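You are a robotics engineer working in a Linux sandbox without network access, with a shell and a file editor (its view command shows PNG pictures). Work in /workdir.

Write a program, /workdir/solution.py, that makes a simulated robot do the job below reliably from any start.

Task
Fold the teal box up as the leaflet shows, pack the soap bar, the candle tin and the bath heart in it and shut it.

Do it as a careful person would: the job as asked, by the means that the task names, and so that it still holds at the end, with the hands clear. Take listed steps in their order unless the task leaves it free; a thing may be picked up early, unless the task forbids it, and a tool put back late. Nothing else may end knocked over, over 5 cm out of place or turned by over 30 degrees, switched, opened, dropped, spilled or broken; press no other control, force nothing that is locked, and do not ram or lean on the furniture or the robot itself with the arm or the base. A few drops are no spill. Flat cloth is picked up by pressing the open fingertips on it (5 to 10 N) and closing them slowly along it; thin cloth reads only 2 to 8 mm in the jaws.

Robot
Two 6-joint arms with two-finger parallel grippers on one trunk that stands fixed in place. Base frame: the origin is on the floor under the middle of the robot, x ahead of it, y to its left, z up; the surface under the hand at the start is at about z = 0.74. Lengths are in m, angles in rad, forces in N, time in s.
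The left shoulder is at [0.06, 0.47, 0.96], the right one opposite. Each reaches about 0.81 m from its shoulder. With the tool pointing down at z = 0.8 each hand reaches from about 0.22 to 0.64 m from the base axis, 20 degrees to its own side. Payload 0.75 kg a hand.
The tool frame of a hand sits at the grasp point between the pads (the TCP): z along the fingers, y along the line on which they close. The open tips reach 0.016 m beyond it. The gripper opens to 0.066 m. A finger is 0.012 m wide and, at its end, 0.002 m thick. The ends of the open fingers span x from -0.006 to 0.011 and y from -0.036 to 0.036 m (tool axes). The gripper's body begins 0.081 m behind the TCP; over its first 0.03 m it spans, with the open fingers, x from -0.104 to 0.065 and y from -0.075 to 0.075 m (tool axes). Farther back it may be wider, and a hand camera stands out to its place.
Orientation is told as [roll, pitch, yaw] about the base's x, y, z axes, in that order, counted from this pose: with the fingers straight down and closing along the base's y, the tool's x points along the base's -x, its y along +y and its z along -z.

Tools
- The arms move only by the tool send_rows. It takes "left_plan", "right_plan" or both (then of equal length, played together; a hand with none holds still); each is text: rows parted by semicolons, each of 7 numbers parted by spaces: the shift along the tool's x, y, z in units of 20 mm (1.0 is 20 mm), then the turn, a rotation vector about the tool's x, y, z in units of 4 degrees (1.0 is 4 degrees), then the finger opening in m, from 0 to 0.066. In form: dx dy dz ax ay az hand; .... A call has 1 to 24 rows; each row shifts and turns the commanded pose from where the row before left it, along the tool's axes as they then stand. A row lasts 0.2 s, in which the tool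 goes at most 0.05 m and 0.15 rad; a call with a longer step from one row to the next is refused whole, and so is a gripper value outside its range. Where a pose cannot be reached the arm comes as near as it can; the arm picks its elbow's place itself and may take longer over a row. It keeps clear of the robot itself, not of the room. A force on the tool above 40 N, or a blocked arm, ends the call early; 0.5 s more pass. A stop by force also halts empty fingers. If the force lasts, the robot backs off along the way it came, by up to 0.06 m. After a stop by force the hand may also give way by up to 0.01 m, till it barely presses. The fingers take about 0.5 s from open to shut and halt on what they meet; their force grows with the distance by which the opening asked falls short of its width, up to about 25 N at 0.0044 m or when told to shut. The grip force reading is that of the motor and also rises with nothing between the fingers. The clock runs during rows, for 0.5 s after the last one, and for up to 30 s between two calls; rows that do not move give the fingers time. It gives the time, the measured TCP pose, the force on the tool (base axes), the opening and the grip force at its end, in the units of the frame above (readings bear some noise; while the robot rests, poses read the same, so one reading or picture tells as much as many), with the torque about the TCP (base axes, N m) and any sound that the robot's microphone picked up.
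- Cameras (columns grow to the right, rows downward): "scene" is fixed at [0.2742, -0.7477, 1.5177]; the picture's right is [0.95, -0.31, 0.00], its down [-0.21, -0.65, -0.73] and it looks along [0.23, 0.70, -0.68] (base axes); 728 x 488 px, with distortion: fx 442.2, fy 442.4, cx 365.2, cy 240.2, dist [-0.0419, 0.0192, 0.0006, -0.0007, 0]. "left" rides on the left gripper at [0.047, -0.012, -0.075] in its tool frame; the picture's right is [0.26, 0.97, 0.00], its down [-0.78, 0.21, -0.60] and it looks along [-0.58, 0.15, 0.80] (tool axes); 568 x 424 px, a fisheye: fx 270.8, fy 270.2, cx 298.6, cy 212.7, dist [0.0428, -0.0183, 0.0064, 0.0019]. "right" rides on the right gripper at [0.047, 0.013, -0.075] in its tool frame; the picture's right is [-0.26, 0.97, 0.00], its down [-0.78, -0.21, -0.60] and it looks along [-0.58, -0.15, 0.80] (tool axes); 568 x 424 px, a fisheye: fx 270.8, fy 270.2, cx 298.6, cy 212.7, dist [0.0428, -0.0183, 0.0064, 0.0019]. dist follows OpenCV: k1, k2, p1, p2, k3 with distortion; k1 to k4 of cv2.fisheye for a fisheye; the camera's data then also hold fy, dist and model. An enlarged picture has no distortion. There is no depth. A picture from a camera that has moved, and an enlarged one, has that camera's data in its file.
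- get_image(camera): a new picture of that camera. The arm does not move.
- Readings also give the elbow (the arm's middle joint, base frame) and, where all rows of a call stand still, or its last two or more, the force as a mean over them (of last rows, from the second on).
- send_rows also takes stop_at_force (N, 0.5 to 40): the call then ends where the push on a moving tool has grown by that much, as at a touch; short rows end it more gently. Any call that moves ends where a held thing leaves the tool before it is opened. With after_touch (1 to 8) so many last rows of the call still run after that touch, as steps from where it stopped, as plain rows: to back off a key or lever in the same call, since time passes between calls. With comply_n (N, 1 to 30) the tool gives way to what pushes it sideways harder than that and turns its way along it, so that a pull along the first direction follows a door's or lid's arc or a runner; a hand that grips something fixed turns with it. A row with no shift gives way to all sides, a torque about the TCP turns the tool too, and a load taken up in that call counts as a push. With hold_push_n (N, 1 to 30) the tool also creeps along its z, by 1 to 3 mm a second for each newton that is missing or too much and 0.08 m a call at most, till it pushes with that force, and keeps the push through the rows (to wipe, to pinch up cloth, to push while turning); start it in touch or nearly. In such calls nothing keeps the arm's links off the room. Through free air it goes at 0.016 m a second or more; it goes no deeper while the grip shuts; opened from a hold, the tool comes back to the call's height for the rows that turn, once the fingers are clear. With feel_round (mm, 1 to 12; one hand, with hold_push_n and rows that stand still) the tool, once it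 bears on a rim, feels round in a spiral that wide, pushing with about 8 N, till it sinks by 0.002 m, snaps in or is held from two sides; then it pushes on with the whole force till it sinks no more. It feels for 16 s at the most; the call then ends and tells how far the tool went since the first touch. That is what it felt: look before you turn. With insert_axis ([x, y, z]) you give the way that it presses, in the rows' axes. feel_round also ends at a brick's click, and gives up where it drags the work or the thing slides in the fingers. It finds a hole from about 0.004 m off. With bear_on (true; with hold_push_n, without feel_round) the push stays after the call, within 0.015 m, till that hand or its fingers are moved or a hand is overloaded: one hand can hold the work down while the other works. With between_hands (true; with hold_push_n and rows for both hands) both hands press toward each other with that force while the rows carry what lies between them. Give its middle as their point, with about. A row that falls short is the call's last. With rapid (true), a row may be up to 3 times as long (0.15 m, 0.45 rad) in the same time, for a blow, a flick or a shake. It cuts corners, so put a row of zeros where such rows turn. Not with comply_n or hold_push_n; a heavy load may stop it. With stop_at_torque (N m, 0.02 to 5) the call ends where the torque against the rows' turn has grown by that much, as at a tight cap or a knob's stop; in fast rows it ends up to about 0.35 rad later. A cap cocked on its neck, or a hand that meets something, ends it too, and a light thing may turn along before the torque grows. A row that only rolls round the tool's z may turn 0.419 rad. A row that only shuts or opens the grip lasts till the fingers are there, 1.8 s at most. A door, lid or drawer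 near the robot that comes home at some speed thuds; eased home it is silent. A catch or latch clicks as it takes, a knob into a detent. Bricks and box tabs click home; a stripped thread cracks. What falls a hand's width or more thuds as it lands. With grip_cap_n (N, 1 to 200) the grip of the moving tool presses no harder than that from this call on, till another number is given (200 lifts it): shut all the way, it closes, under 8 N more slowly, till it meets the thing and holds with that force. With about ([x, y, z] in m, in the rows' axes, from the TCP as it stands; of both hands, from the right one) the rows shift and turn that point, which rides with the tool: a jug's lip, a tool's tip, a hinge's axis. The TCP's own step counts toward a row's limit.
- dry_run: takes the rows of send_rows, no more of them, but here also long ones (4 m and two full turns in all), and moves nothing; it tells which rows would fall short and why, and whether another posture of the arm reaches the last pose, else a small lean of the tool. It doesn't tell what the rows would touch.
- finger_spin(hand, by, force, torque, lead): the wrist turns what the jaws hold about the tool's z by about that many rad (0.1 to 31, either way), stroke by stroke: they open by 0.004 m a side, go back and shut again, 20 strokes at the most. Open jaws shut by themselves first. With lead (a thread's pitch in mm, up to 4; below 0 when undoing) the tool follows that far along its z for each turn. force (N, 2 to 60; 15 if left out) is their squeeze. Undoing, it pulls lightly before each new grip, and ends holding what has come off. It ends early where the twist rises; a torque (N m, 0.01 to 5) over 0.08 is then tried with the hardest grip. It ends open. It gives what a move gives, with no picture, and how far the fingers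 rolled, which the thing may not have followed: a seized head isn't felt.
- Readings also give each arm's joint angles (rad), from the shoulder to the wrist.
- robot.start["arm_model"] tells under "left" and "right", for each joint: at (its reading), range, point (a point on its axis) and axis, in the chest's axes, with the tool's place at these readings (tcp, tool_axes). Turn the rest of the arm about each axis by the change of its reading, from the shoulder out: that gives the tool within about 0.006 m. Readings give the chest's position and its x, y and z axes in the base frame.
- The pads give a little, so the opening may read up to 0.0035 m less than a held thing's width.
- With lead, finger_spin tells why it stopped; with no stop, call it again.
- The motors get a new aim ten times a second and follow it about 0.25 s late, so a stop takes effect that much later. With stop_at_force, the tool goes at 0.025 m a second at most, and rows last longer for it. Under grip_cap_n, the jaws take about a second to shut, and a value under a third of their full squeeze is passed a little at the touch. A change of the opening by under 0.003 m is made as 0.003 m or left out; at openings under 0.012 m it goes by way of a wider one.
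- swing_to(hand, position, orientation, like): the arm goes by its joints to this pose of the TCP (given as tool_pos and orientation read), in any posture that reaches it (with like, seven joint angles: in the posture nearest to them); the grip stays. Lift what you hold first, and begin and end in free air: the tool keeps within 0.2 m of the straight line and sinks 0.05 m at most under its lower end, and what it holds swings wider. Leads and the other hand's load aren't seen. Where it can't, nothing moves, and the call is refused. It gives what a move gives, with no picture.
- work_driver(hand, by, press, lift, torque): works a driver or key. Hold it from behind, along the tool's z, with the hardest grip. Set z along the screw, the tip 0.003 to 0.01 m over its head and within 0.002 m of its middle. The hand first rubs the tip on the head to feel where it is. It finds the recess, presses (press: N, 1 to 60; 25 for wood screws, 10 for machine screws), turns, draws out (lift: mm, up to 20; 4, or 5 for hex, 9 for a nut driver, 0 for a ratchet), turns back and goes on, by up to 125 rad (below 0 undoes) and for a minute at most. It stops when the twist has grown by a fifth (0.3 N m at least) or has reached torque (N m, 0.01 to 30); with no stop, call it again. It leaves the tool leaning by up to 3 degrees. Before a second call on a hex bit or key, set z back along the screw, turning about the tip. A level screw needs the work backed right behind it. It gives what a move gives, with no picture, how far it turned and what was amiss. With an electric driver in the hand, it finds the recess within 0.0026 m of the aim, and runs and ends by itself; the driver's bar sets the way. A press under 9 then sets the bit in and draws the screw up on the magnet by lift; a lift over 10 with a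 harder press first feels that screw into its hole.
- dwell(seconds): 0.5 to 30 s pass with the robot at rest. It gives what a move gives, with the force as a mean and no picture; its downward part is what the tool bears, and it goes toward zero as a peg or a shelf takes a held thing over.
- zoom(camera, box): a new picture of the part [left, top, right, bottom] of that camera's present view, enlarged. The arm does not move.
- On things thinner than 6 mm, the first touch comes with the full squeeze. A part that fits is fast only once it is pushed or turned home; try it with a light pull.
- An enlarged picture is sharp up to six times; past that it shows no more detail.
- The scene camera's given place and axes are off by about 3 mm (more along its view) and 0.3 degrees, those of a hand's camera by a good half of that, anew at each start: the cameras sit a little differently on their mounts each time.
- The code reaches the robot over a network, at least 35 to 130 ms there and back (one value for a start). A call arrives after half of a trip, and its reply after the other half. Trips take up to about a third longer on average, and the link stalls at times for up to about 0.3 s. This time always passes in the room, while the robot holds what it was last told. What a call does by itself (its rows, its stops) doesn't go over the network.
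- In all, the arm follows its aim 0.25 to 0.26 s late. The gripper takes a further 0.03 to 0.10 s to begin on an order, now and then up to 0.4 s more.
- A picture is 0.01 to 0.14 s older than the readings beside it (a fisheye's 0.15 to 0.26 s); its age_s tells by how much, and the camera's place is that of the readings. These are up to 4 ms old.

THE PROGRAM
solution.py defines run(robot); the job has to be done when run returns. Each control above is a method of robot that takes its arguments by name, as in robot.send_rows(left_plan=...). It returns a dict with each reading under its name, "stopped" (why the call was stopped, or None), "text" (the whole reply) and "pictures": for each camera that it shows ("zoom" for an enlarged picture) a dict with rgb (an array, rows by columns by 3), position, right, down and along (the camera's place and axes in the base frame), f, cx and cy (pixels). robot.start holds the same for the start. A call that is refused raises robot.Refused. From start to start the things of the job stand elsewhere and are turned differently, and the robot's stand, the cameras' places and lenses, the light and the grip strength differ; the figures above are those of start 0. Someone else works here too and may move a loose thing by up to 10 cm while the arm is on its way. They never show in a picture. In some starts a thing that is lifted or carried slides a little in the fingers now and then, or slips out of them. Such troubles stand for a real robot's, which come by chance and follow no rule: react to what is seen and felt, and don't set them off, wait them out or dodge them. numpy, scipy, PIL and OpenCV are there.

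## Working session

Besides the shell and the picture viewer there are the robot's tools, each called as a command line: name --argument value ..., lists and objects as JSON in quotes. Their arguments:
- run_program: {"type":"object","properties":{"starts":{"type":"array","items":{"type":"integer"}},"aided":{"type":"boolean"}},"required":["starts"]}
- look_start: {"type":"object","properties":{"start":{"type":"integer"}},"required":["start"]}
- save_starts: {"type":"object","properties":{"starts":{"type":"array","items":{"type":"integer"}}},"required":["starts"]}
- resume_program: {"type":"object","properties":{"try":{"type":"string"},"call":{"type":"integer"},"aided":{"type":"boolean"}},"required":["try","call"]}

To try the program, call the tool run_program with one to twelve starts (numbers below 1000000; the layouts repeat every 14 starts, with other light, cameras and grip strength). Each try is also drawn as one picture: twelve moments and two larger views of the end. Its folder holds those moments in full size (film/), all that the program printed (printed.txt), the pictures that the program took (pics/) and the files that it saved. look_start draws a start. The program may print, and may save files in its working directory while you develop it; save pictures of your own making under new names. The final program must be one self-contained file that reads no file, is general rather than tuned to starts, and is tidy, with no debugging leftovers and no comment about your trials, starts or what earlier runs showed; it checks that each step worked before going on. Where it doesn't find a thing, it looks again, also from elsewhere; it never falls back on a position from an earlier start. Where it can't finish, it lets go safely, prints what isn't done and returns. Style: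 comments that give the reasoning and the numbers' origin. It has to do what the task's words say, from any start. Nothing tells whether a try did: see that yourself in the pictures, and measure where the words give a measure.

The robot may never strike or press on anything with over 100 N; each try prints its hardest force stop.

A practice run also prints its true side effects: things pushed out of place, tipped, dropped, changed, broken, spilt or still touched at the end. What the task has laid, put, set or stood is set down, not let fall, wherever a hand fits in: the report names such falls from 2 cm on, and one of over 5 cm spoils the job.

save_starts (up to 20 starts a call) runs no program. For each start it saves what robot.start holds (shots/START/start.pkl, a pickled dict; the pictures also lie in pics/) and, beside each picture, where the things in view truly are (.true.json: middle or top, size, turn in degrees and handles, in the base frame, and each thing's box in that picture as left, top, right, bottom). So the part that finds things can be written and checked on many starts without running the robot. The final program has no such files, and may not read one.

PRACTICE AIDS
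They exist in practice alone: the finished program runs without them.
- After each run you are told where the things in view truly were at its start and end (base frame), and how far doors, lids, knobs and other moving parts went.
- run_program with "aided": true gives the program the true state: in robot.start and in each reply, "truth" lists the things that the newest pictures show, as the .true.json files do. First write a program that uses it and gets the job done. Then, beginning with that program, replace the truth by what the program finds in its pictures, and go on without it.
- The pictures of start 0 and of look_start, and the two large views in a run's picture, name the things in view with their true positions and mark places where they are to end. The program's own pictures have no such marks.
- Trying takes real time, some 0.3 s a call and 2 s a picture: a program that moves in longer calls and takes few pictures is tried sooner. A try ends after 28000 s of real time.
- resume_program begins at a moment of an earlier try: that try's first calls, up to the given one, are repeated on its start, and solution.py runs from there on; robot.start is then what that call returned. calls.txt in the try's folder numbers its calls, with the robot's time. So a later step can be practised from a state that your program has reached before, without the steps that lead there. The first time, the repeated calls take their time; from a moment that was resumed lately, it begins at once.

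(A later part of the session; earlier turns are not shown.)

```bash
cd /workdir && cat new/d_planning.py new/d_watching.py
```

```text
# ---------------------------------------------------------------- planning

# From arm_model: shoulder to elbow, elbow to wrist, wrist to TCP, and the angle of the upper arm's kink.
UPPER_ARM, FOREARM, HAND, KINK = 0.3058, 0.300, 0.200, 0.1958
# Balls (x, y, z, radius in the tool's axes) round a shut finger, and round the gripper's body and camera.
FINGER = np.array([[3, 2, 8, 7], [3, 5, -8, 11], [2, 9, -28, 17], [1, 13, -54, 26]]) / 1000
BODY = np.array([[0, -55, -98, 22], [0, -18, -98, 22], [0, 18, -98, 22], [0, 55, -98, 22], [0, 0, -140, 44],
                 [0, 0, -190, 38], [-85, 16, -103, 30], [-85, -16, -103, 30], [-45, 0, -112, 26],
                 [47, 0, -80, 18]]) / 1000
FINGERS, BULK = np.s_[:8], np.s_[8:]
STAND = 0.175, 0.833     # the robot's own base plate overhangs the table up to this x, and is this high
LEANS = range(-45, 46, 5)
# Where the floor's middle should lie: the far side wall is in reach only with the blank drawn in, and the near one
# is clear of the robot's base plate only with it pushed out again.
DRAWN_IN, PUSHED_OUT = 0.35, 0.385
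# Room for the blank and the fingers round it, and for a hand behind the lid: (half width, least v, greatest v) in mm.
WORK_AREA, BEHIND_LID = [(137, -147, 310), (88, -215, 358)], (80, 358, 480)


def shoulder(hand):
    return np.array([0.06, 0.47 * SIGN[hand], 0.96])


def hand_for(point):
    return 'left' if point[1] > 0 else 'right'


class Reach:
    """An arm along a path: its joint angles in closed form (elbow up, wrist down) and balls round hand and forearm."""

    def __init__(self, hand, path, held=0.):
        p, R, gap = (np.array([pose[k] for pose in path]) for k in range(3))
        wrist = p - HAND * R[:, :, 2]
        x, y, z = (wrist - shoulder(hand)).T
        self.stretch = np.sqrt(x * x + y * y + z * z)
        d = np.clip(self.stretch, 0.1, UPPER_ARM + FOREARM - 1e-5)
        heading, slope = np.arctan2(y, x), np.arctan2(np.hypot(x, y), z)
        upper = slope - np.arccos((UPPER_ARM ** 2 + d * d - FOREARM ** 2) / (2 * UPPER_ARM * d))
        fore = slope + np.arccos((FOREARM ** 2 + d * d - UPPER_ARM ** 2) / (2 * FOREARM * d))
        M = np.einsum('nji,njk->nik', Rotation.from_euler('ZY', np.c_[heading, fore]).as_matrix(), R)
        s = -SIGN[hand]
        self.q = np.c_[s * heading, upper - KINK, fore - upper + KINK, s * np.arctan2(M[:, 1, 2], M[:, 0, 2]),
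                       np.arccos(np.clip(M[:, 2, 2], -1, 1)), s * np.arctan2(M[:, 2, 1], -M[:, 2, 0])]
        elbow = shoulder(hand) + UPPER_ARM * np.c_[np.sin(upper) * np.cos(heading), np.sin(upper) * np.sin(heading),
                                                   np.cos(upper)]
        balls = np.tile(np.vstack([FINGER, FINGER * [1, -1, 1, 1], BODY] + [[0, 0, 0, held]] * (held > 0)),
                        (len(p), 1, 1))
        balls[:, FINGERS, 1] += np.outer(gap / 2, np.repeat([1, -1], 4))
        forearm = wrist[:, None] + np.array([0.17, 0.34, 0.5, 0.7])[:, None] * (elbow - wrist)[:, None]
        self.centres = np.concatenate([p[:, None] + np.einsum('nij,nkj->nki', R, balls[..., :3]), forearm], 1)
        self.radii = np.r_[balls[0, :, 3], [0.036] * 4]

    def gap(self, distance, part=np.s_[:]):
        """At each pose, the least room to something that is given by its distance function."""
        return (distance(self.centres[:, part]) - self.radii[part]).min(1)

    def gap_to_arm(self, arm):
        """The least room to another arm, wherever each is on its path."""
        apart = cdist(self.centres.reshape(-1, 3), arm.centres.reshape(-1, 3))
        return (apart - np.tile(self.radii, len(self.q))[:, None] - np.tile(arm.radii, len(arm.q))).min()


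def from_table(points):
    return points[..., 2] - TABLE


def from_stand(points):
    return np.linalg.norm(np.maximum(points[..., ::2] - STAND, 0), axis=-1)


def worry(margin):
    """0 with a margin of 1 or more; it grows as the margin shrinks, and leaps where the limit is passed."""
    return max(0, 1 - margin) ** 2 + 5 * (margin < 0)


def finger_ways(hand, point, leans=(0, 10, 20, 30, 40, 50, 58)):
    """Ways to point shut fingers at a point, each with how much it is disliked: upright and unrolled is best."""
    ahead = compass(point - shoulder(hand))
    return [(abs(lean) / 150 + abs(roll) / 1000, pointing(ahead + aside, lean, roll)) for lean in leans
            for aside in ((-40, -20, 0, 20, 40) if lean else (-30, 0, 30)) for roll in (0, 90, -90, 160, -160)]


def flat_ways(direction, rolls):
    """Ways to lay shut fingers about along a direction, as flat as the wrist allows."""
    return [(abs(aside) / 100 + (58 - lean) / 50, pointing(compass(direction) + aside, lean, roll))
            for aside in range(-30, 31, 15) for lean in (50, 58) for roll in rolls]


def grip_ways(places, dear):
    """Ways to set the jaws across a crease, (mm along it, lean, flip); a lean of `dear` degrees is disliked by 1."""
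    return [(abs(lean) / dear + 0.1 * k, (along, lean, flip))
            for k, along in enumerate(places) for lean in LEANS for flip in (1, -1)]


class Option(NamedTuple):
    dislike: float
    path: list       # some poses that stand for the whole move
    choice: object


class Planner:
    """Chooses among ways to do a move, and routes through the air, with what is known of the table."""

    def __init__(self, rig):
        self.rig, self.arms = rig, rig.arms
        self.box = Box([0.4, 0, 0])
        self.leaflet = self.table = None
        self.gifts = {}       # name: Find
        self.lid_hand = self.front_hand = None
        self.near = 1         # the sign of u on the robot's side of the box
        self.stations = {}
        self.wary = 0.        # extra room for the base plate

    def assign_hands(self):
        self.lid_hand = 'left' if self.box.axes('floor')[1, 1] > 0 else 'right'
        self.front_hand, self.near = other(self.lid_hand), -SIGN[self.lid_hand]
        self.stations = {x: self.choose_station(x) for x in (DRAWN_IN, PUSHED_OUT)}

    def on_table(self, points):
        """How far points lie inside the table's edges."""
        return sample(self.table, ((points - GRID[0, 0]) / CELL)[..., 1::-1])

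    def from_leaflet(self, points):
        return self.leaflet.distance(points) if self.leaflet else np.ones(points.shape[:-1])

    def from_gifts(self, points, leave_out=()):
        nearest = np.ones(points.shape[:-1])
        for name in self.gifts.keys() - set(leave_out):
            offset, gift = points - self.gifts[name].point, GIFTS[name]
            beyond = np.linalg.norm(offset[..., :2], axis=-1) - gift.radius, offset[..., 2] - gift.height
            nearest = np.minimum(nearest, np.hypot(*np.maximum(beyond, 0)))
        return nearest

    # ------------------------------------------------------------ room on the table

    def choose_station(self, x):
        """The pose nearest to x, square to the robot, with the blank clear of the leaflet and well on the table."""
        square = self.box.pose[2] + wrap((0 if self.lid_hand == 'left' else np.pi) - self.box.pose[2])
        # When the box is pushed out, its far side wall is up, with the ears splayed outward.
        far = 'RL'[self.near > 0]
        raised = {'side' + far: 90, 'front ear' + far: -40, 'back ear' + far: -40}
        shape = Box([0, 0, 0], raised if x > DRAWN_IN else {})

        def cost(change):
            box = shape.placed([x + change[0], change[1] - 0.015 * SIGN[self.lid_hand], square + np.radians(change[2])])
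            supported = self.on_table(np.array([box.at('floor', 60 * self.near, v) for v in (-60, 60)])).min()
            cramped = PUSHED_OUT - box.at('floor', 0, 60)[0] if x > DRAWN_IN else 0
            return (np.square(np.divide(change, (0.015, 0.03, 6))).sum() + 300 * max(0, 0.02 - supported, cramped)
                    + 500 * max(0, 0.02 - self.from_leaflet(box.corners()).min())), box.pose

        changes = itertools.product(np.arange(-0.05, 0.051, 0.005), (-0.02, 0, 0.02), range(-9, 10, 3))
        return min(map(cost, changes), key=lambda x: x[0])[1]

    def in_the_way(self, name, point, boxes, spare=0.):
        """Whether a gift lies where the blank or the hands need room, with the box at these places and at its last."""
        last = self.box.placed(self.stations[PUSHED_OUT])
        for box, (half, low, high) in [*itertools.product([*boxes, last], WORK_AREA), (last, BEHIND_LID)]:
            u, v = box.local(point)
            if np.hypot(max(0, abs(u) - half), max(0, low - v, v - high)) / 1000 < GIFTS[name].radius + 0.025 + spare:
                return True
        return False

    def is_free(self, name, spot, room):
        """Whether a gift can stand at a spot with so much room to the other gifts, the box and the table's edge."""
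        return np.min([self.from_gifts(spot, (name,)), self.box.distance(spot), self.on_table(spot),
                       self.from_leaflet(spot), spot[..., 0] - STAND[0]], 0) > room + GIFTS[name].radius

    def free_spot(self, name, boxes):
        """The spot nearest to a gift at which it is out of the way, and which an upright hand reaches."""
        point = self.gifts[name].point
        base = shoulder(hand_for(point))
        spots = [spot for spot in GRID[::8, ::8].reshape(-1, 3) if 0.22 < np.linalg.norm((spot - base)[:2]) < 0.56]
        spots.sort(key=lambda spot: np.linalg.norm(spot - point))
        for room, spot in itertools.product((0.04, 0.025, 0.015), spots):
            if self.is_free(name, spot, room) and not self.in_the_way(name, spot, boxes, room / 2):
                return spot
        raise Stuck(f'there is no free spot for the {name}')

    # ------------------------------------------------------------ choosing among poses

    def margins(self, hand, path, box=None, touch=(), avoid=None):
        """How far a path keeps from each limit: 1 is ample, 0 is at the limit. The fingers may meet `touch`."""
        arm, wide, box = Reach(hand, path), Reach(hand, [pose.opened(OPEN) for pose in path]), box or self.box
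        q = np.degrees(arm.q)
        lying = [name for name in PANELS if box.axes(name)[2, 2] > 0.95]
        margins = {
            'stretched arm': (0.600 - arm.stretch.max()) / 0.025,
            'straight wrist': (q[:, 4].min() - 12) / 14,
            'bent wrist': (121 - q[:, 4].max()) / 10,
            'rolled wrist': (170 - np.abs(q[:, [3, 5]]).max()) / 20,
            'wrist flip': (150 - np.abs(np.diff(q, axis=0)).max(initial=0)) / 60,
            'shoulder': (67 - q[:, 1].max()) / 8,
            'table': (arm.gap(from_table, BULK).min() - 0.003) / 0.015,
            # The robot's own guard against touching itself reckons with open fingers.
            'stand': (wide.gap(from_stand).min() - 0.015 - self.wary) / 0.016,
            'leaflet': (arm.gap(self.from_leaflet).min() - 0.005) / 0.02,
            'gifts': (arm.gap(lambda x: self.from_gifts(x, touch)).min() + 0.002) / 0.008,
            'box': (arm.gap(box.distance, BULK).min() - 0.003) / 0.015,
            'box at fingers': (arm.gap(lambda x: box.distance(x, [*lying, *touch]), FINGERS).min() + 0.001) / 0.008}
        if avoid:
            margins['other arm'] = (arm.gap_to_arm(Reach(other(hand), avoid)) - 0.012) / 0.025
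        return margins

    def cost(self, hand, option, *limits, **named):
        return option.dislike + sum(map(worry, self.margins(hand, option.path, *limits, **named).values()))

    def best(self, hand, options, *limits, **named):
        return min(options, key=lambda option: self.cost(hand, option, *limits, **named)).choice

    def best_pair(self, hand, options, helpers, box=None, touch=(), helper_touch=()):
        """A choice for one hand and one for the other that keep clear of each other."""
        lists = []
        for who, candidates, may_touch in ((hand, options, touch), (other(hand), helpers, helper_touch)):
            ranked = sorted(((self.cost(who, x, box, may_touch), x) for x in candidates), key=lambda x: x[0])
            lists.append([(cost, Reach(who, option.path), option.choice) for cost, option in ranked[:60]])
        a, b = min(itertools.product(*lists),
                   key=lambda x: x[0][0] + x[1][0] + worry((x[0][1].gap_to_arm(x[1][1]) - 0.012) / 0.025))
        return a[2], b[2]

    # ------------------------------------------------------------ through the air

    def home(self, hand):
        """High over the box's end, with the camera looking along the box between the open fingers."""
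        over_lid = self.box.axes('floor')[1, 1] * SIGN[hand] > 0
        y, z = (0.21, 1.0) if not over_lid else (0.28, 1.0) if self.box['back'] < 20 else (0.38, 1.05)
        return Pose(np.array([0.36, y * SIGN[hand], z]), pointing(-97 * SIGN[hand], 5), OPEN)

    def joint_line(self, start, goal):
        """Poses for both hands from one pair to another, straight in joint space."""
        q = {hand: Reach(hand, [start[hand], goal[hand]]).q for hand in HANDS}
        parts = np.linspace(0, 1, int(max(np.abs(b - a).max() for a, b in q.values()) / 0.09) + 2)[1:-1]
        return {hand: [(goal[hand] if np.allclose(a, b) else self.arms[hand].chain.pose(a + (b - a) * part))
                       .opened(start[hand].gap + (goal[hand].gap - start[hand].gap) * part) for part in parts]
                + [goal[hand]] for hand, (a, b) in q.items()}

    def room(self, paths, moving, held):
        """At each step: the room between the hands, and from each moving hand to all else."""
        left, right = arms = [Reach(hand, paths[hand], held * (hand in moving)) for hand in HANDS]
        between = np.linalg.norm(left.centres[:, :, None] - right.centres[:, None], axis=-1)
        rooms = [(between - left.radii[:, None] - right.radii).min((1, 2)) - 0.012]
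        for hand, arm in zip(HANDS, arms):
            if hand in moving:
                rooms += [arm.gap(from_stand) - 0.008, arm.gap(self.from_leaflet) - 0.008, arm.gap(from_table),
                          arm.gap(self.from_gifts), arm.gap(self.box.distance)]
        return np.array(rooms).T

    def detours(self, now, end, moving):
        """Lists of stops on the way from one pair of poses to another, the simplest first."""
        yield []
        for hand in moving:
            yield [{**now, hand: end[hand]}]
        for height in (0.13, 0.18, 0.24):
            yield [{**poses, **{hand: poses[hand].above(max(0, TABLE + height - poses[hand].p[2])) for hand in moving}}
                   for poses in (now, end)]
        homes = {hand: self.home(hand).opened(now[hand].gap) for hand in moving}
        for hand in moving:
            yield [{**now, hand: homes[hand]}, {**end, hand: homes[hand]}]
        yield [{**now, **homes}]
        for shift in itertools.product((0, 0.08, -0.08, 0.16), (0, 0.1, -0.1), (0.04, 0.1, 0.16)):
            yield [{**now, **{hand: now[hand].towards(end[hand], 0.5).moved(np.multiply(shift, [1, SIGN[hand], 1]))
                              for hand in moving}}]

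    def route(self, goals, held=0.):
        """The first route that keeps 6 mm clear of everything, or as clear as its ends allow; else the clearest."""
        now = {hand: arm.goal() for hand, arm in self.arms.items()}
        end, moving, routes = {**now, **goals}, list(goals), []
        for stops in self.detours(now, end, moving):
            if any(Reach(hand, [stop[hand]]).stretch[0] > 0.6 for stop in stops for hand in moving):
                continue
            legs = [self.joint_line(a, b) for a, b in zip([now] + stops, stops + [end])]
            paths = {hand: [now[hand]] + [pose for leg in legs for pose in leg[hand]] for hand in HANDS}
            room = self.room(paths, moving, held)
            points = np.array([[pose.p for pose in paths[hand]] for hand in moving])
            from_start, from_end = (np.linalg.norm(points - points[:, [k]], axis=-1).min(0)[:, None] for k in (0, -1))
            wanted = np.minimum(0.006, np.minimum(room[0] + 0.3 * from_start, room[-1] + 0.3 * from_end))
            routes.append(((wanted - room).max(), legs))
            if routes[-1][0] < 0.002:
                break
        return min(routes, key=lambda route: route[0])


    def travel(self, goals, held=0.):
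        lack, legs = self.route(goals, held)
        if lack > 0.02:
            raise Trouble('there is no clear way for the hands')
        for leg in legs:
            paths = {}
            for hand in goals:
                now, end = self.arms[hand].goal(), leg[hand][-1]
                if sum(now.apart(end)) + abs(now.gap - end.gap) > 0.001:
                    paths[hand] = leg[hand]
            if paths:
                # A hand camera's picture is a quarter of a second old, so the hand has to have settled by then.
                self.rig.move(paths, speed=0.22, spin=0.7, rest=leg is legs[-1], carrying=held > 0)

    def park(self):
        """Both hands up from their work and home."""
        low = {hand: arm.goal().above(TABLE + 0.106 - arm.goal().p[2]) for hand, arm in self.arms.items()
               if arm.goal().p[2] < TABLE + 0.1}
        if low:
            self.rig.move(low, speed=0.15, learn=False)
        self.travel({hand: self.home(hand) for hand in HANDS})
# ---------------------------------------------------------------- keeping track

# Looks at the flat blank that set every joint differently: (x, y) from its middle, z, heading, lean, roll.
CALIBRATION = [(-0.04, 0.15, 0.90, 40, 10, 0), (-0.04, 0.15, 0.84, 80, 30, -50), (0, 0.13, 0.83, 30, 30, 50),
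               (-0.06, 0.16, 0.84, 60, 5, -70), (-0.02, 0.14, 0.82, 70, 20, 70), (-0.03, 0.14, 0.86, 50, 25, 0)]
# Further views of each hand's half of the table: x, y, z, heading, lean.
SURVEY = [(0.36, 0.42, 1.0, 70, 5), (0.33, 0.30, 1.04, 0, 0), (0.45, 0.25, 1.04, 40, 0), (0.33, 0.14, 1.06, 20, 0),
          (0.36, 0.45, 1.04, -20, 0)]
ASIDE = 0.47, 0.27, 1.02, 165, 0     # across the box, with the leaflet behind the cameras
LOCKED = {'front': 90, 'top': 87, 'inner': 93, 'sideL': 91, 'sideR': 91, 'front earL': 90, 'front earR': 90}


class Watcher(Planner):
    """Keeps what is believed about the box and the gifts in step with the pictures."""

    def __init__(self, rig):
        super().__init__(rig)
        self.expected = {}        # what the last operation should have done to the creases
        self.worked = set()       # creases that may no longer be flat
        self.locked = False       # whether the front wall's tabs are in their slots
        self.packed = {}          # name: (u, v) in the box
        self.alarms = 0

    def picture(self, name):
        view = self.rig.picture(name)
        if self.leaflet:
            view.ignore(self.leaflet.tiles())
        if 'candle tin' in self.gifts:
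            view.hide(self.gifts['candle tin'].point, GIFTS['candle tin'])
        return view

    def calibrate(self, views):
        """Find the blank, and from views of it the true angles of the joints and the true places of the cameras."""
        sightings, box = [], None

        def take_in(new):
            for view in new:
                view.posed(self.rig)
                sighting = box and (sight_blank(view, box) or sight_blank(view, search_box([view], box, 0.06, 8)))
                if not sighting:
                    # The blank lies across in front of the robot, its lid to the left or to the right.
                    both = [sight_blank(view, search_box([view], Box([0.38, 0, yaw]), 0.24, 88)) for yaw in (0, np.pi)]
                    sighting = max((x for x in both if x and x.support > 100), key=lambda x: x.support, default=None)
                sightings.extend([sighting] if sighting else [])
            return adjust(self.rig, sightings)[0] if sightings else None

        self.box = (box := take_in(views)) or self.box
        self.park()
        views += [self.rig.picture(name) for name in ('scene', *HANDS)]
        self.box = (box := take_in(views[-3:])) or self.box
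        middle = np.clip(self.box.at('floor', 0, 50)[:2], [0.36, -0.08], [0.43, 0.08])
        for x, y, z, heading, lean, roll in CALIBRATION:
            self.rig.move({hand: Pose(np.r_[middle + [x, s * y], z], pointing(-s * heading, lean, s * roll), OPEN)
                           for hand, s in SIGN.items()}, speed=0.15, rest=1)
            views += [self.rig.picture(hand) for hand in HANDS]
            box = take_in(views[-2:])
        if sightings:
            sightings = [x for x, misfit in zip(sightings, adjust(self.rig, sightings)[1]) if misfit < 3]
        if min(sum(x.view.name == hand for x in sightings) for hand in HANDS) < 5:
            raise Trouble('the flat blank was not seen well enough')
        self.box = adjust(self.rig, sightings)[0]
        for view in views:
            view.posed(self.rig)
        self.leaflet = find_leaflet(views[:6], self.box) or find_leaflet(views, self.box)
        for view in views if self.leaflet else ():
            view.ignore(self.leaflet.tiles())
        self.table = table_map(views)
        self.assign_hands()
        self.note_gifts(views[:6])

    def track(self, views, before):
        """The box that fits the views best: as the last operation should have left it, or else as it was."""
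        names = [name for name in PANELS if name in self.expected]
        fixed = LOCKED if self.locked and self.rig.clicks else ()
        doubts = {name: 40 if name in names else 6 for name in PANELS if name in self.worked and name not in fixed}

        def fit(box):
            box = fit_box(views, box, {})
            return fit_box(views, scan_creases(views, box, names * 2), doubts)

        def badness(box):
            return wrongness(views, box)

        box = fit(self.box)
        if badness(box) > 0.01:
            starts = [self.box, before]
            box = min([box, fit(before)] + [fit(search_box(views, x, 0.14, 40)) for x in starts], key=badness)
        if badness(box) > 0.01:
            names = list(doubts)
            box = min(box, fit(box), key=badness)
        if badness(box) > 0.05:
            box = min(box, fit(search_box(views, before, 0.3, 180)), key=badness)
        return box, badness(box)

    def look(self):
        """Bring the belief about the box and the gifts up to date."""
        before = self.box
        self.worked |= set(self.expected)
        self.box = self.box.folded(self.expected)
        # Seen along the box, a flat flap on a slightly higher lid has the same outline as a folded one.
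        aside = self.survey(ASIDE) if 'flap' in self.expected and 20 < self.box.lid_angle < 90 else []
        self.park()
        views = [self.picture(hand) for hand in HANDS] + aside
        box, wrong = self.track(views, before)
        for place in SURVEY[1:4]:
            if wrong > 0.025:
                self.box = box
                views = self.survey(place) + [self.picture('scene')]
                box, wrong = self.track(views, before)
                self.park()
        if wrong > 0.05:
            raise Stuck('the box cannot be made out any more')
        self.expected = {}
        self.move_packed(box)
        self.note_gifts(views)

    def move_packed(self, box):
        self.box = box
        for name, spot in self.packed.items():
            self.gifts[name] = self.gifts[name]._replace(point=box.at('floor', *spot, 1.5))

    def survey(self, place):
        x, y, z, heading, lean = place
        self.travel({hand: Pose(np.r_[x, s * y, z], pointing(-s * heading, lean), OPEN) for hand, s in SIGN.items()})
        return [self.picture(hand) for hand in HANDS]

    def note_gifts(self, views):
        """Take over the nearest sight of each loose gift. Tells whether one has come near the box."""
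        came = False
        for name in GIFTS.keys() - self.packed.keys():
            finds = [find_gift(view, name) for view in views]
            finds = [x for x in finds if x and (x.range < 0.45 or name not in self.gifts)]
            if finds:
                old, self.gifts[name] = self.gifts.get(name), min(finds, key=lambda x: x.range)
                moved = old is None or np.linalg.norm(old.point - self.gifts[name].point) > 0.02
                came |= moved and self.in_the_way(name, self.gifts[name].point, [self.box])
        return came

    def find_gifts(self):
        self.note_gifts([self.picture('scene')])
        for place in SURVEY:
            if len(self.gifts) < len(GIFTS):
                self.note_gifts(self.survey(place))
        if len(self.gifts) < len(GIFTS):
            raise Trouble('a gift is not to be seen')

    def approach(self, goals):
        """Travel to just before a touch, and make sure there that nothing has been moved meanwhile."""
        self.travel(goals)
        view = self.picture(max(goals, key=lambda hand: goals[hand].gap))
        self.check_box(view)
        if self.note_gifts([view]):
            raise Trouble('a gift has been moved')

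    def check_box(self, view, tolerance=0.009):
        # After two false alarms in a row, the look from above that followed each of them is trusted.
        if self.alarms < 2 and wrongness([view], self.box, tolerance) > 0.012:
            self.alarms += 1
            raise Trouble('the box is not where it was')
```

```bash
cd /workdir && head -370 new/e_hands.py
```

```text
# ---------------------------------------------------------------- what the hands do

HOLD = 22                      # N on the box, enough to keep it still against a fold
GENTLE, FULL = 12, 200         # grip limits: for a single board or a gift, and none
GRIP_HEIGHT = 0.004            # of the fingertips over a gift's underside
PAST_FLAP = 0.11               # drawn back so far from a wing, the fingertips are 3 cm clear of the flap's end
FRONT = ('front', 'top', 'inner')


class Hands(Watcher):
    """The single operations. Each says in `expected` what it should do to the creases, for the next look to check."""

    def __init__(self, rig):
        super().__init__(rig)
        self.pried = Counter()      # tries at each panel
        self.lifted = Counter()     # since it was last swept: 1 for each pry that slipped, 3 for one that held
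        self.slid = None            # goal, start and aim of the last slide
        self.rolled = 0             # how often the front wall has been rolled
        self.pressed = 0            # and after which of those times it was last pressed
        self.fallen = None          # a gift that has slipped out of the fingers and has not been taken again
        self.troubles = 0           # how many operations have failed from that fall on

    def let_up(self, *hands):
        """Straight up from where the hands truly are, so that a push does not turn into a drag."""
        self.rig.move({hand: self.arms[hand].tool().opened(self.arms[hand].goal().gap).above(0.08) for hand in hands},
                      speed=0.2, learn=False)

    # ------------------------------------------------------------ holding and sliding

    def holding(self, spot, R, force=HOLD, box=None):
        point = (box or self.box).at(*spot, 1.5) + UP * corner_drop(R)
        return tip_at(point, R).pushing(point, -UP * force)

    def holds(self, hand, spots):
        """Options for pressing shut fingers on one of some spots, the first being the best."""
        return [Option(dislike + 0.1 * k, [self.holding(spot, R)], (spot, R))
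                for k, spot in enumerate(spots) for dislike, R in finger_ways(hand, self.box.at(*spot))]

    def slide(self, goal):
        """A fingertip on the floor and one on the lid: rubber grips card better than card grips the table."""
        start, weights = self.box.pose, np.square([1, 1, 0.12])     # the fingertips are 0.12 m from their middle
        aim = goal
        if self.slid and np.allclose(self.slid[0], goal):
            # The fingertips slip a little. Aim beyond the goal as much as the last slide fell short, within bounds.
            done, tried = start - self.slid[1], self.slid[2] - self.slid[1]
            share = np.clip(done * weights @ tried / (tried * weights @ tried + 1e-9), 0.4, 1)
            aim = goal + np.clip((goal - start) * (1 / share - 1), [-0.025, -0.025, -0.15], [0.012, 0.025, 0.15])
        boxes = [self.box.placed(pose) for pose in np.linspace(start, aim, 5)]
        hands = self.front_hand, self.lid_hand
        spots = ([('floor', u, v) for u in (0, -40, 40) for v in (-30, 20)],
                 [('lid', u, v) for u in (0, -40, 40) for v in (200, 260)] + [('back', -65 * self.near, 120)])
        options = [[Option(x.dislike, [self.holding(*x.choice, 0, box) for box in boxes[::4]], x.choice)
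                    for x in self.holds(hand, places)] for hand, places in zip(hands, spots)]
        paths = {hand: [self.holding(*choice, 8, box) for box in boxes]
                 for hand, choice in zip(hands, self.best_pair(hands[0], *options, touch=PANELS, helper_touch=PANELS))}
        self.approach({hand: path[0].above(0.07) for hand, path in paths.items()})
        self.rig.move({hand: path[0].above(0.003) for hand, path in paths.items()})
        self.rig.move({hand: path[0] for hand, path in paths.items()})
        self.box, self.slid = self.box.placed(goal), (goal.copy(), start, aim)
        # The table drags with about 2.5 N a hand, which would leave the soft arms a centimetre behind.
        self.rig.move({hand: [pose.pushing(pose.p, 2.5 * unit(path[-1].p - path[0].p)) for pose in path[1:]]
                       for hand, path in paths.items()}, speed=0.05, rest=1)
        self.let_up(*hands)

    def shift_tray(self, goal):
        """Once the front wall is locked, it makes a handle."""
        hand, boxes = self.front_hand, [self.box.placed(pose) for pose in np.linspace(self.box.pose, goal, 3)]
        options = []
        for u, lean, flip in itertools.product((0, 45, -45), LEANS, (1, -1)):
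            path = [tip_at(box.at('floor', u, -88, 33), closing(box.axes('floor')[:, 1], lean, flip), 0.04)
                    for box in boxes]
            options.append(Option(abs(lean) / 60, path, path))
        path = self.best(hand, options, touch=PANELS)
        self.approach({hand: path[0].above(0.07)})
        self.rig.move({hand: path[0]})
        self.rig.move({hand: path[0].opened(0)}, rest=4, cap=GENTLE)
        self.move_packed(boxes[-1])
        self.rig.move({hand: [pose.opened(0) for pose in path]}, speed=0.05, rest=1, learn=False)
        self.rig.move({hand: path[-1]}, rest=2, learn=False)
        self.let_up(hand)

    # ------------------------------------------------------------ flat panels

    def pry(self, hand, name, places, roll=36):
        """Lift the edge of a flat panel, under which no finger fits.

        One finger presses on the board just inside the crease, the other closes on the panel's cut edge; rolling the
        hand about the first finger then levers the panel up, and it stays at about 15 degrees.
        """
        depth = depth_of(name) + (depth_of('inner') - 0.003 if name == 'top' else 0)     # the tabs do not count
        span = min(depth + 0.011, 0.060)
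        wide, tight = min(OPEN, span + 0.008), span - 0.008
        # The outer finger has to be lower by the board's thickness, or 3 degrees. The hand's true tilt is known to
        # about a degree, so further tries vary it.
        tilt = (3, 3, 2, 3.7)[self.pried[name] % 4]

        def pose(choice, angle, height, gap, inner=0, outer=0):
            along, lean, flip = choice
            crease, out, _ = self.box.crease(name, along)
            c, s = cos_sin(angle - tilt)
            inward = -out * c - UP * s
            R = closing(inward, lean, flip)
            point = np.r_[crease[:2], TABLE + 2 * HALF + height + corner_drop(R, -inward)] + out * (depth - span)
            return tip_at(point, R, gap, -inward).pushing(point, -UP * inner).pushing(point - inward * gap, -UP * outer)

        options = [Option(dislike, [pose(way, angle, 0, wide) for angle in (0, roll / 2, roll)], way)
                   for dislike, way in grip_ways(places, 20)]
        choice = self.best(hand, options, touch=(name, 'inner'), avoid=[self.arms[other(hand)].goal()])
        self.approach({hand: pose(choice, 0, 0.07, wide)})
        self.expected = {'top': 2, 'inner': 13} if name == 'top' else {name: 15}
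        # Each short call lets the arm learn its sag, as the finger has to meet an edge only 3 mm high.
        for height in (0.006, 0.003, 0.002):
            self.rig.move({hand: pose(choice, 0, height, wide)})
        self.pried[name] += 1
        self.rig.move({hand: pose(choice, 0, 0, wide, 19, 3)}, speed=0.02)
        # The fingertip's very end grips poorly, so squeeze as hard as the friction under the other finger allows.
        self.rig.move({hand: pose(choice, 0, 0, span, 23, 3).opened(tight)}, rest=4, cap=18)
        width = self.arms[hand].width
        self.rig.move({hand: [pose(choice, x, 0, width - 0.002 * x / roll, 25).opened(tight)
                              for x in np.linspace(3, roll, 8)]}, spin=0.25, rest=2)
        # Jaws that have closed in have slipped off the edge. That leaves a few degrees, from which a second go holds.
        self.lifted[name] += 1 if self.arms[hand].width < width - 0.0055 else 3
        width = self.arms[hand].width
        release = [pose(choice, roll, 0, width, 8).opened(tight), pose(choice, roll, 0.002, width + 0.003, 3),
                   pose(choice, roll, 0.02, wide), pose(choice, roll, 0.07, wide)]
        self.rig.move({hand: release}, speed=0.2, learn=False)

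    def sweeping(self, name, choice, angles):
        """The pad of the outer finger behind a side wall at each of these angles, the jaws open."""
        along, lean, flip = choice
        crease, out, up = self.box.crease(name, along)
        R, depth, path = closing(out, lean, flip, -up), depth_of(name), []
        for angle in angles:
            c, s = cos_sin(angle)
            radial, behind = out * c + up * s, out * s - up * c
            if angle < 90:      # the panel's edge rides on the pad
                edge = crease + radial * depth + behind * HALF
                point = edge - up * min(0.013 - 0.004 * angle / 90, edge[2] - TABLE - 0.002 - corner_drop(R))
            else:               # the fingertip rides on the panel
                point = crease + radial * (depth - 0.009) + behind * HALF - up * corner_drop(R) * c
            # Towards the end the wall needs more force, as it carries its ears down on to the blank.
            force = np.interp(angle, [110, 142, 158], [5, 11, 20])
            # At first it is friction that lifts the edge, for which the pad has to press on it.
            path.append(tip_at(point, R, OPEN, -out)
                        .pushing(point, -behind * force - out * np.interp(angle, [20, 50], [5, 0])))
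        return path

    def sweep(self, name, places, spots, peak, rest):
        """Fold a pried side wall over to `peak`, from where it springs back to about `rest`."""
        hand, helper, start = self.lid_hand, self.front_hand, self.box[name] if self.box[name] > 40 else 13
        crease, out, _ = self.box.crease(name)
        options = [Option(dislike, self.sweeping(name, way, [5, 70, 110, peak]), way)
                   for dislike, way in grip_ways(places, 60)]
        choice, held = self.best_pair(hand, options, self.holds(helper, spots), self.box.folded({name: 90}), (name,))
        path, hold = self.sweeping(name, choice, np.r_[start:peak - 5:12, peak]), self.holding(*held)
        first = path[0].slack().moved(out * 0.008)
        self.approach({hand: first.above(0.06), helper: hold.above(0.07)})
        self.expected, self.lifted[name] = {name: rest}, 0
        self.rig.move({hand: first, helper: hold.above(0.003)})
        self.rig.move({hand: first, helper: hold})
        self.rig.move({hand: path}, speed=0.06, rest=2)
        self.expected.update({end + name[-1]: -40 for end in ('front ear', 'back ear')})
        # The ears resist, so go by the angle that the finger has truly reached.
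        for more in range(3, 19, 3):
            offset, force = self.arms[hand].tip(-out) - crease, np.linalg.norm(self.arms[hand].force)
            if np.degrees(np.arctan2(offset[2], offset @ out)) > peak + 6 or force > 28:
                break
            self.rig.move({hand: self.sweeping(name, choice, [peak + more])}, speed=0.03, rest=1)
        self.rig.wait(4)     # held for a while, a crease keeps about 8 degrees more
        back = [pose.slack() for pose in self.sweeping(name, choice, [peak - 15, 120, 100, 80])]
        clear = back[-1].moved(out * 0.012)
        self.rig.move({hand: back + [clear, clear.above(0.04)]}, learn=False)
        self.let_up(helper)

    def fold_ear(self, name):
        """Shut fingers circle the ear's crease, while the other hand pinches the side wall and presses it down."""
        hand = self.front_hand if 'front' in name else self.lid_hand
        helper, side, end = other(hand), 'side' + name[-1], -1 if 'front' in name else 1
        crease, out, inward = self.box.folded({side: 90}).crease(name)
        start, peak = self.box[name] - 35, 160 if self.box[name] > 55 else 149

        def arc(R, angles):
            path = []
            for angle in angles:
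                c, s = cos_sin(angle)
                point = crease + UP * 0.02 + 0.042 * (out * c + inward * s)
                force = (inward * c - out * s) * 6 * np.clip(angle / 70, 0, 1)
                path.append(Pose(point - R[:, 0] * TIP_X, R).pushing(point, force))
            return path

        def brace(along, lean, flip):
            point, across, _ = self.box.crease(side, along)
            R = closing(across, lean, flip)
            point = point + UP * (HALF + corner_drop(R))
            return tip_at(point, R).pushing(point, -UP * HOLD)

        options = [Option(dislike, arc(R, np.linspace(start, peak, 5)), R)
                   for dislike, R in finger_ways(hand, crease, (0, 10, 20, 30))]
        braces = [(abs(lean) / 80 + 0.15 * k, brace(-end * along, lean, flip))
                  for k, along in enumerate((10, 30, 50)) for lean in LEANS for flip in (1, -1)]
        R, hold = self.best_pair(hand, options, [Option(dislike, [x.opened(0.034)], x) for dislike, x in braces],
                                 None, (name, side), (side,))
        path, astride = arc(R, np.linspace(start, peak, 14)), hold.opened(0.034).above(0.004)
        self.approach({hand: path[0].above(0.04), helper: astride.above(0.07)})
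        self.expected = {name: 92}
        self.rig.move({hand: path[0], helper: astride})
        self.rig.move({helper: hold.above(0.003)}, rest=2, cap=15)
        self.rig.move({helper: hold})
        self.rig.move({hand: path}, speed=0.07, rest=4)
        back = [pose.slack() for pose in arc(R, (peak - 24, 95, 60))]
        self.rig.move({hand: back + [back[-1].above(0.05)]}, speed=0.12, learn=False)
        self.rig.move({helper: [hold.slack(), astride]}, learn=False, cap=FULL)
        self.let_up(helper)

    # ------------------------------------------------------------ the double front wall

    def ploughing(self, choice, steps, slope=35):
        """The outer finger, sloped like a wedge, at (mm out from the front crease, mm high, push)."""
        along, _, flip = choice
        crease, out, _ = self.box.crease('front', along)
        c, s = cos_sin(slope)
        inward = -out * c + UP * s
        R = closing(inward, 0, flip)
        points = [(crease + out * far / 1000 + UP * (high / 1000 - HALF + corner_drop(R, inward)), push)
                  for far, high, push in steps]
        return [tip_at(point, R, OPEN, inward).pushing(point, -out * push) for point, push in points]

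    def rolling(self, choice, angles):
        """The inner finger turns the inner wall over by these angles, while the outer one backs the front wall."""
        along, lean, flip = choice
        crease, out, _ = self.box.crease('front', along)
        path = []
        for angle in angles:
            turned = max(angle, 20)
            (c, s), (c2, s2) = cos_sin(turned), cos_sin(turned / 2)
            # Of two creases only 7 mm apart the weaker would take the whole fold. Pushed close by them, the first
            # has much the longer lever, and folds until it meets the ears; then the second follows.
            lever = np.interp(angle, [30, 120, 150, 180], [0.010, 0.018, 0.034, 0.044])
            point = (crease + UP * depth_of('front') + depth_of('top') * (UP * c2 - out * s2)
                     + lever * (UP * c - out * s) + HALF * (out * c + UP * s))
            # The raised wall has sprung back by half, so the finger starts well outside.
            point += (out * 0.08 - UP * 0.014) * (turned - angle) / 20
            c, s = cos_sin(np.interp(angle, [60, 90, 120, 150], [52, 35, 15, 0]))
            inward = -out * c + UP * s
            gap = 0.036 if angle <= 60 else ((crease - point) @ out + HALF) / c
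            pose = tip_at(point, closing(inward, lean * np.clip((angle - 75) / 75, 0, 1), flip), gap, -inward)
            push = np.interp(angle, [20, 60, 90, 120, 150, 180], [0, 6, 13, 13, 8, 6])
            path.append(pose.opened(gap - np.interp(angle, [100, 150], [0, 0.003]))
                        .pushing(point, -UP * push - out * 5 * (angle > 0)))
        return path

    @staticmethod
    def across(ridge, R, force=0):
        """Leaning fingers laid over the top of a wall."""
        return tip_at(ridge + unit(R[:, 2] * [1, 1, 0]) * 0.011, R).pushing(ridge, -UP * force)

    def roll_front(self):
        """Raise the front wall, roll its inner half over the ears and press the tabs into their slots."""
        hand, helper = self.front_hand, self.lid_hand
        out, along = self.box.crease('front')[1], 45 * self.near
        done, chain = self.box.folded(dict.fromkeys(FRONT, 90)), FRONT + ('front earL', 'front earR')
        plough = [(119, 1, 0), (101, 1, 2), (97, 12, 3), (89, 24, 4), (45, 27, 6), (20, 36, 8), (1.5, 42, 9)]

        def whole(choice):
            return self.ploughing(choice, plough[::2]) + self.rolling(choice, [0, 60, 120, 180])

        options = [Option(self.cost(hand, Option(abs(lean) / 100, whole((along, lean, flip)), None), done, chain),
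                          self.rolling((along, lean, flip), [180]), (along, lean, flip))
                   for lean in range(-30, 31, 5) for flip in (1, -1)]
        ridges = [self.box.at('floor', -u * self.near, -88, 55) for u in (45, 65)]
        pressers = [Option(dislike, [self.across(ridge, R)], (ridge, R))
                    for ridge in ridges for dislike, R in flat_ways(out, [30, -30] if self.rolled % 2 else [0])]
        choice, presser = self.best_pair(hand, options, pressers, done, chain, chain + ('sideL', 'sideR'))
        spots = [('floor', along, v) for v in (40, 55, 20)]
        hold = self.holding(*self.best(helper, self.holds(helper, spots), done, avoid=whole(choice)))
        parts = [self.rolling(choice, angles) for angles in ((0, 20, 40, 60), (75, 90), (105, 120), (135, 150))]
        flat = self.box['front'] < 25
        if self.box['top'] + self.box['inner'] > 70:
            # A roll that has not locked hangs half open over the ears: raise it from behind, and go on from there.
            parts[:2] = [self.ploughing(choice, [(75, 25, 0), (25, 30, 4), (1.5, 38, 6)], 52)]
        first = self.ploughing(choice, plough)[0] if flat else parts[0][0]
        self.approach({hand: first.above(0.06), helper: hold.above(0.07)})
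        self.expected, self.lifted['top'] = {'front': 90, 'top': 85, 'inner': 95}, 0
        self.rig.move({hand: first, helper: hold.above(0.003)})
        self.rig.move({hand: first, helper: hold})
        if flat:
            self.rig.move({hand: self.ploughing(choice, plough)}, speed=0.08, rest=3)
            back = self.ploughing(choice, [(25, 40, 0), (60, 50, 0), (100, 75, 0), (140, 75, 0)])
            self.rig.move({hand: back + [parts[0][0].moved(out * 0.01 + UP * 0.03), parts[0][0]]}, learn=False, rest=2)
        self.rig.clicks, self.rolled = 0, self.rolled + 1
        for part in parts:
            self.rig.move({hand: part}, speed=0.05, rest=2, cap=FULL)
        self.seat_tabs(self.rolling(choice, [180])[0].slack(), *presser)

    def seat_tabs(self, pose, ridge, R):
        """Pinch the two walls together, low down, so that the tabs slide over the floor and click into their slots."""
        hand, helper = self.front_hand, self.lid_hand
        crease, out, _ = self.box.crease('front')

        def pinch(gap, pull, inward=0.):
            pinching = pose.moved(-out * inward).opened(gap).pushing(pose.p, -UP * pull)
            self.rig.move({hand: pinching}, rest=5, learn=False)

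        pinch(0.028, 4, inward=0.009)
        for _ in range(3):
            pinch(0, 0)
            if self.arms[hand].width < 0.01:     # three boards are 9 mm thick
                break
            pinch(self.arms[hand].width + 0.004, -4)
        self.let_up(helper)
        if not self.rig.clicks:
            # The squeeze carries the tabs just past their slots, so press on the wall's top.
            self.box = self.box.folded(self.expected)
            ridge = ridge + out * ((self.arms[hand].tip() - crease) @ out + 0.0033)
            over = self.across(ridge, R)
            self.travel({helper: over.moved(UP * 0.025 - out * 0.05)})
            self.rig.move({helper: [over.moved(UP * 0.012 - out * 0.02), over.above(0.008)]})
            # That may pin the tabs to the floor. Easing off lets them creep back, and a pinch drives them over again.
            rising = np.linspace(0, 1, 8)
            strokes = (rising, 0.0135), (1 - rising, 0.0135), (rising, 0)
            for force, (shares, gap) in itertools.product((14, 24, 18), strokes):
                if not self.rig.clicks:
                    self.rig.move({helper: [self.across(ridge, R, force * x) for x in shares]}, rest=2, learn=False)
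                    pinch(gap, 0)
            self.let_up(helper)
        # Wide open, as a wall that springs back would wedge itself between the fingers.
        self.rig.move({hand: pose.moved(out * 0.012 + UP * 0.004).opened(OPEN)}, rest=3, cap=FULL, learn=False)
        self.let_up(hand)

    def clamping(self, force, box):
        """The front hand's fingers laid over the front wall from outside."""
        inward, ridge = -self.box.crease('front')[1], self.box.at('floor', 0, -88, 54)
        poses = [(dislike, self.across(ridge, R, force)) for dislike, R in flat_ways(inward, (0, 45, -45, 90, -90))]
        return self.best(self.front_hand, [Option(dislike, [pose], pose) for dislike, pose in poses], box, FRONT)

    def press_wall(self):
        """For tabs that stand in their slots without a click: from outside, a finger bears right over them."""
        hand, clamp = self.front_hand, self.clamping(26, self.box)
        self.approach({hand: clamp.above(0.06)})
        self.expected, self.pressed = dict.fromkeys(FRONT, 90), self.rolled
        self.rig.move({hand: clamp.above(0.009)})
        self.rig.move({hand: [clamp.slack().towards(clamp, share) for share in np.linspace(0, 1, 8)]}, rest=3)
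        self.let_up(hand)

    # ------------------------------------------------------------ back wall and lid

    @staticmethod
    def rising(start, end):
        """Steps between two angles of the lid to the table: the back wall rises first, then the lid tips over."""
        totals = np.linspace(start, end, 12)
        backs = np.interp(totals, [0, 55, 110], [0, 36, 90])
        return list(zip(backs, totals - backs))

    def under_flap(self, choice, steps):
        """The outer finger, sloped like a wedge, 22 mm under the flap at each (back wall's angle, lid's angle)."""
        c, s = cos_sin(50)     # any flatter, and the finger's back would meet the table
        inward, path = self.box.crease('front')[1] * c + UP * s, []
        R = closing(inward, *choice)
        for back, lid in steps:
            box = self.box.folded(back=back, lid=lid)
            edge = box.at('flap', 0, 357.6, -1.5)
            # The flap's edge rides on the pad until the flap is the steeper one; then the fingertip rides on the flap.
            way = min(R[:, 2], -box.axes('flap')[:, 1], key=lambda way: way @ box.axes('flap')[:, 2])
            point = edge + way * min(0.022, (edge[2] - TABLE - 0.001 - corner_drop(R, inward)) / -way[2])
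            path.append(tip_at(point, R, OPEN, inward))
        return path

    def raise_back(self):
        """Swing the lid up by its end until the back wall stands against the ears."""
        hand, helper = self.lid_hand, self.front_hand
```

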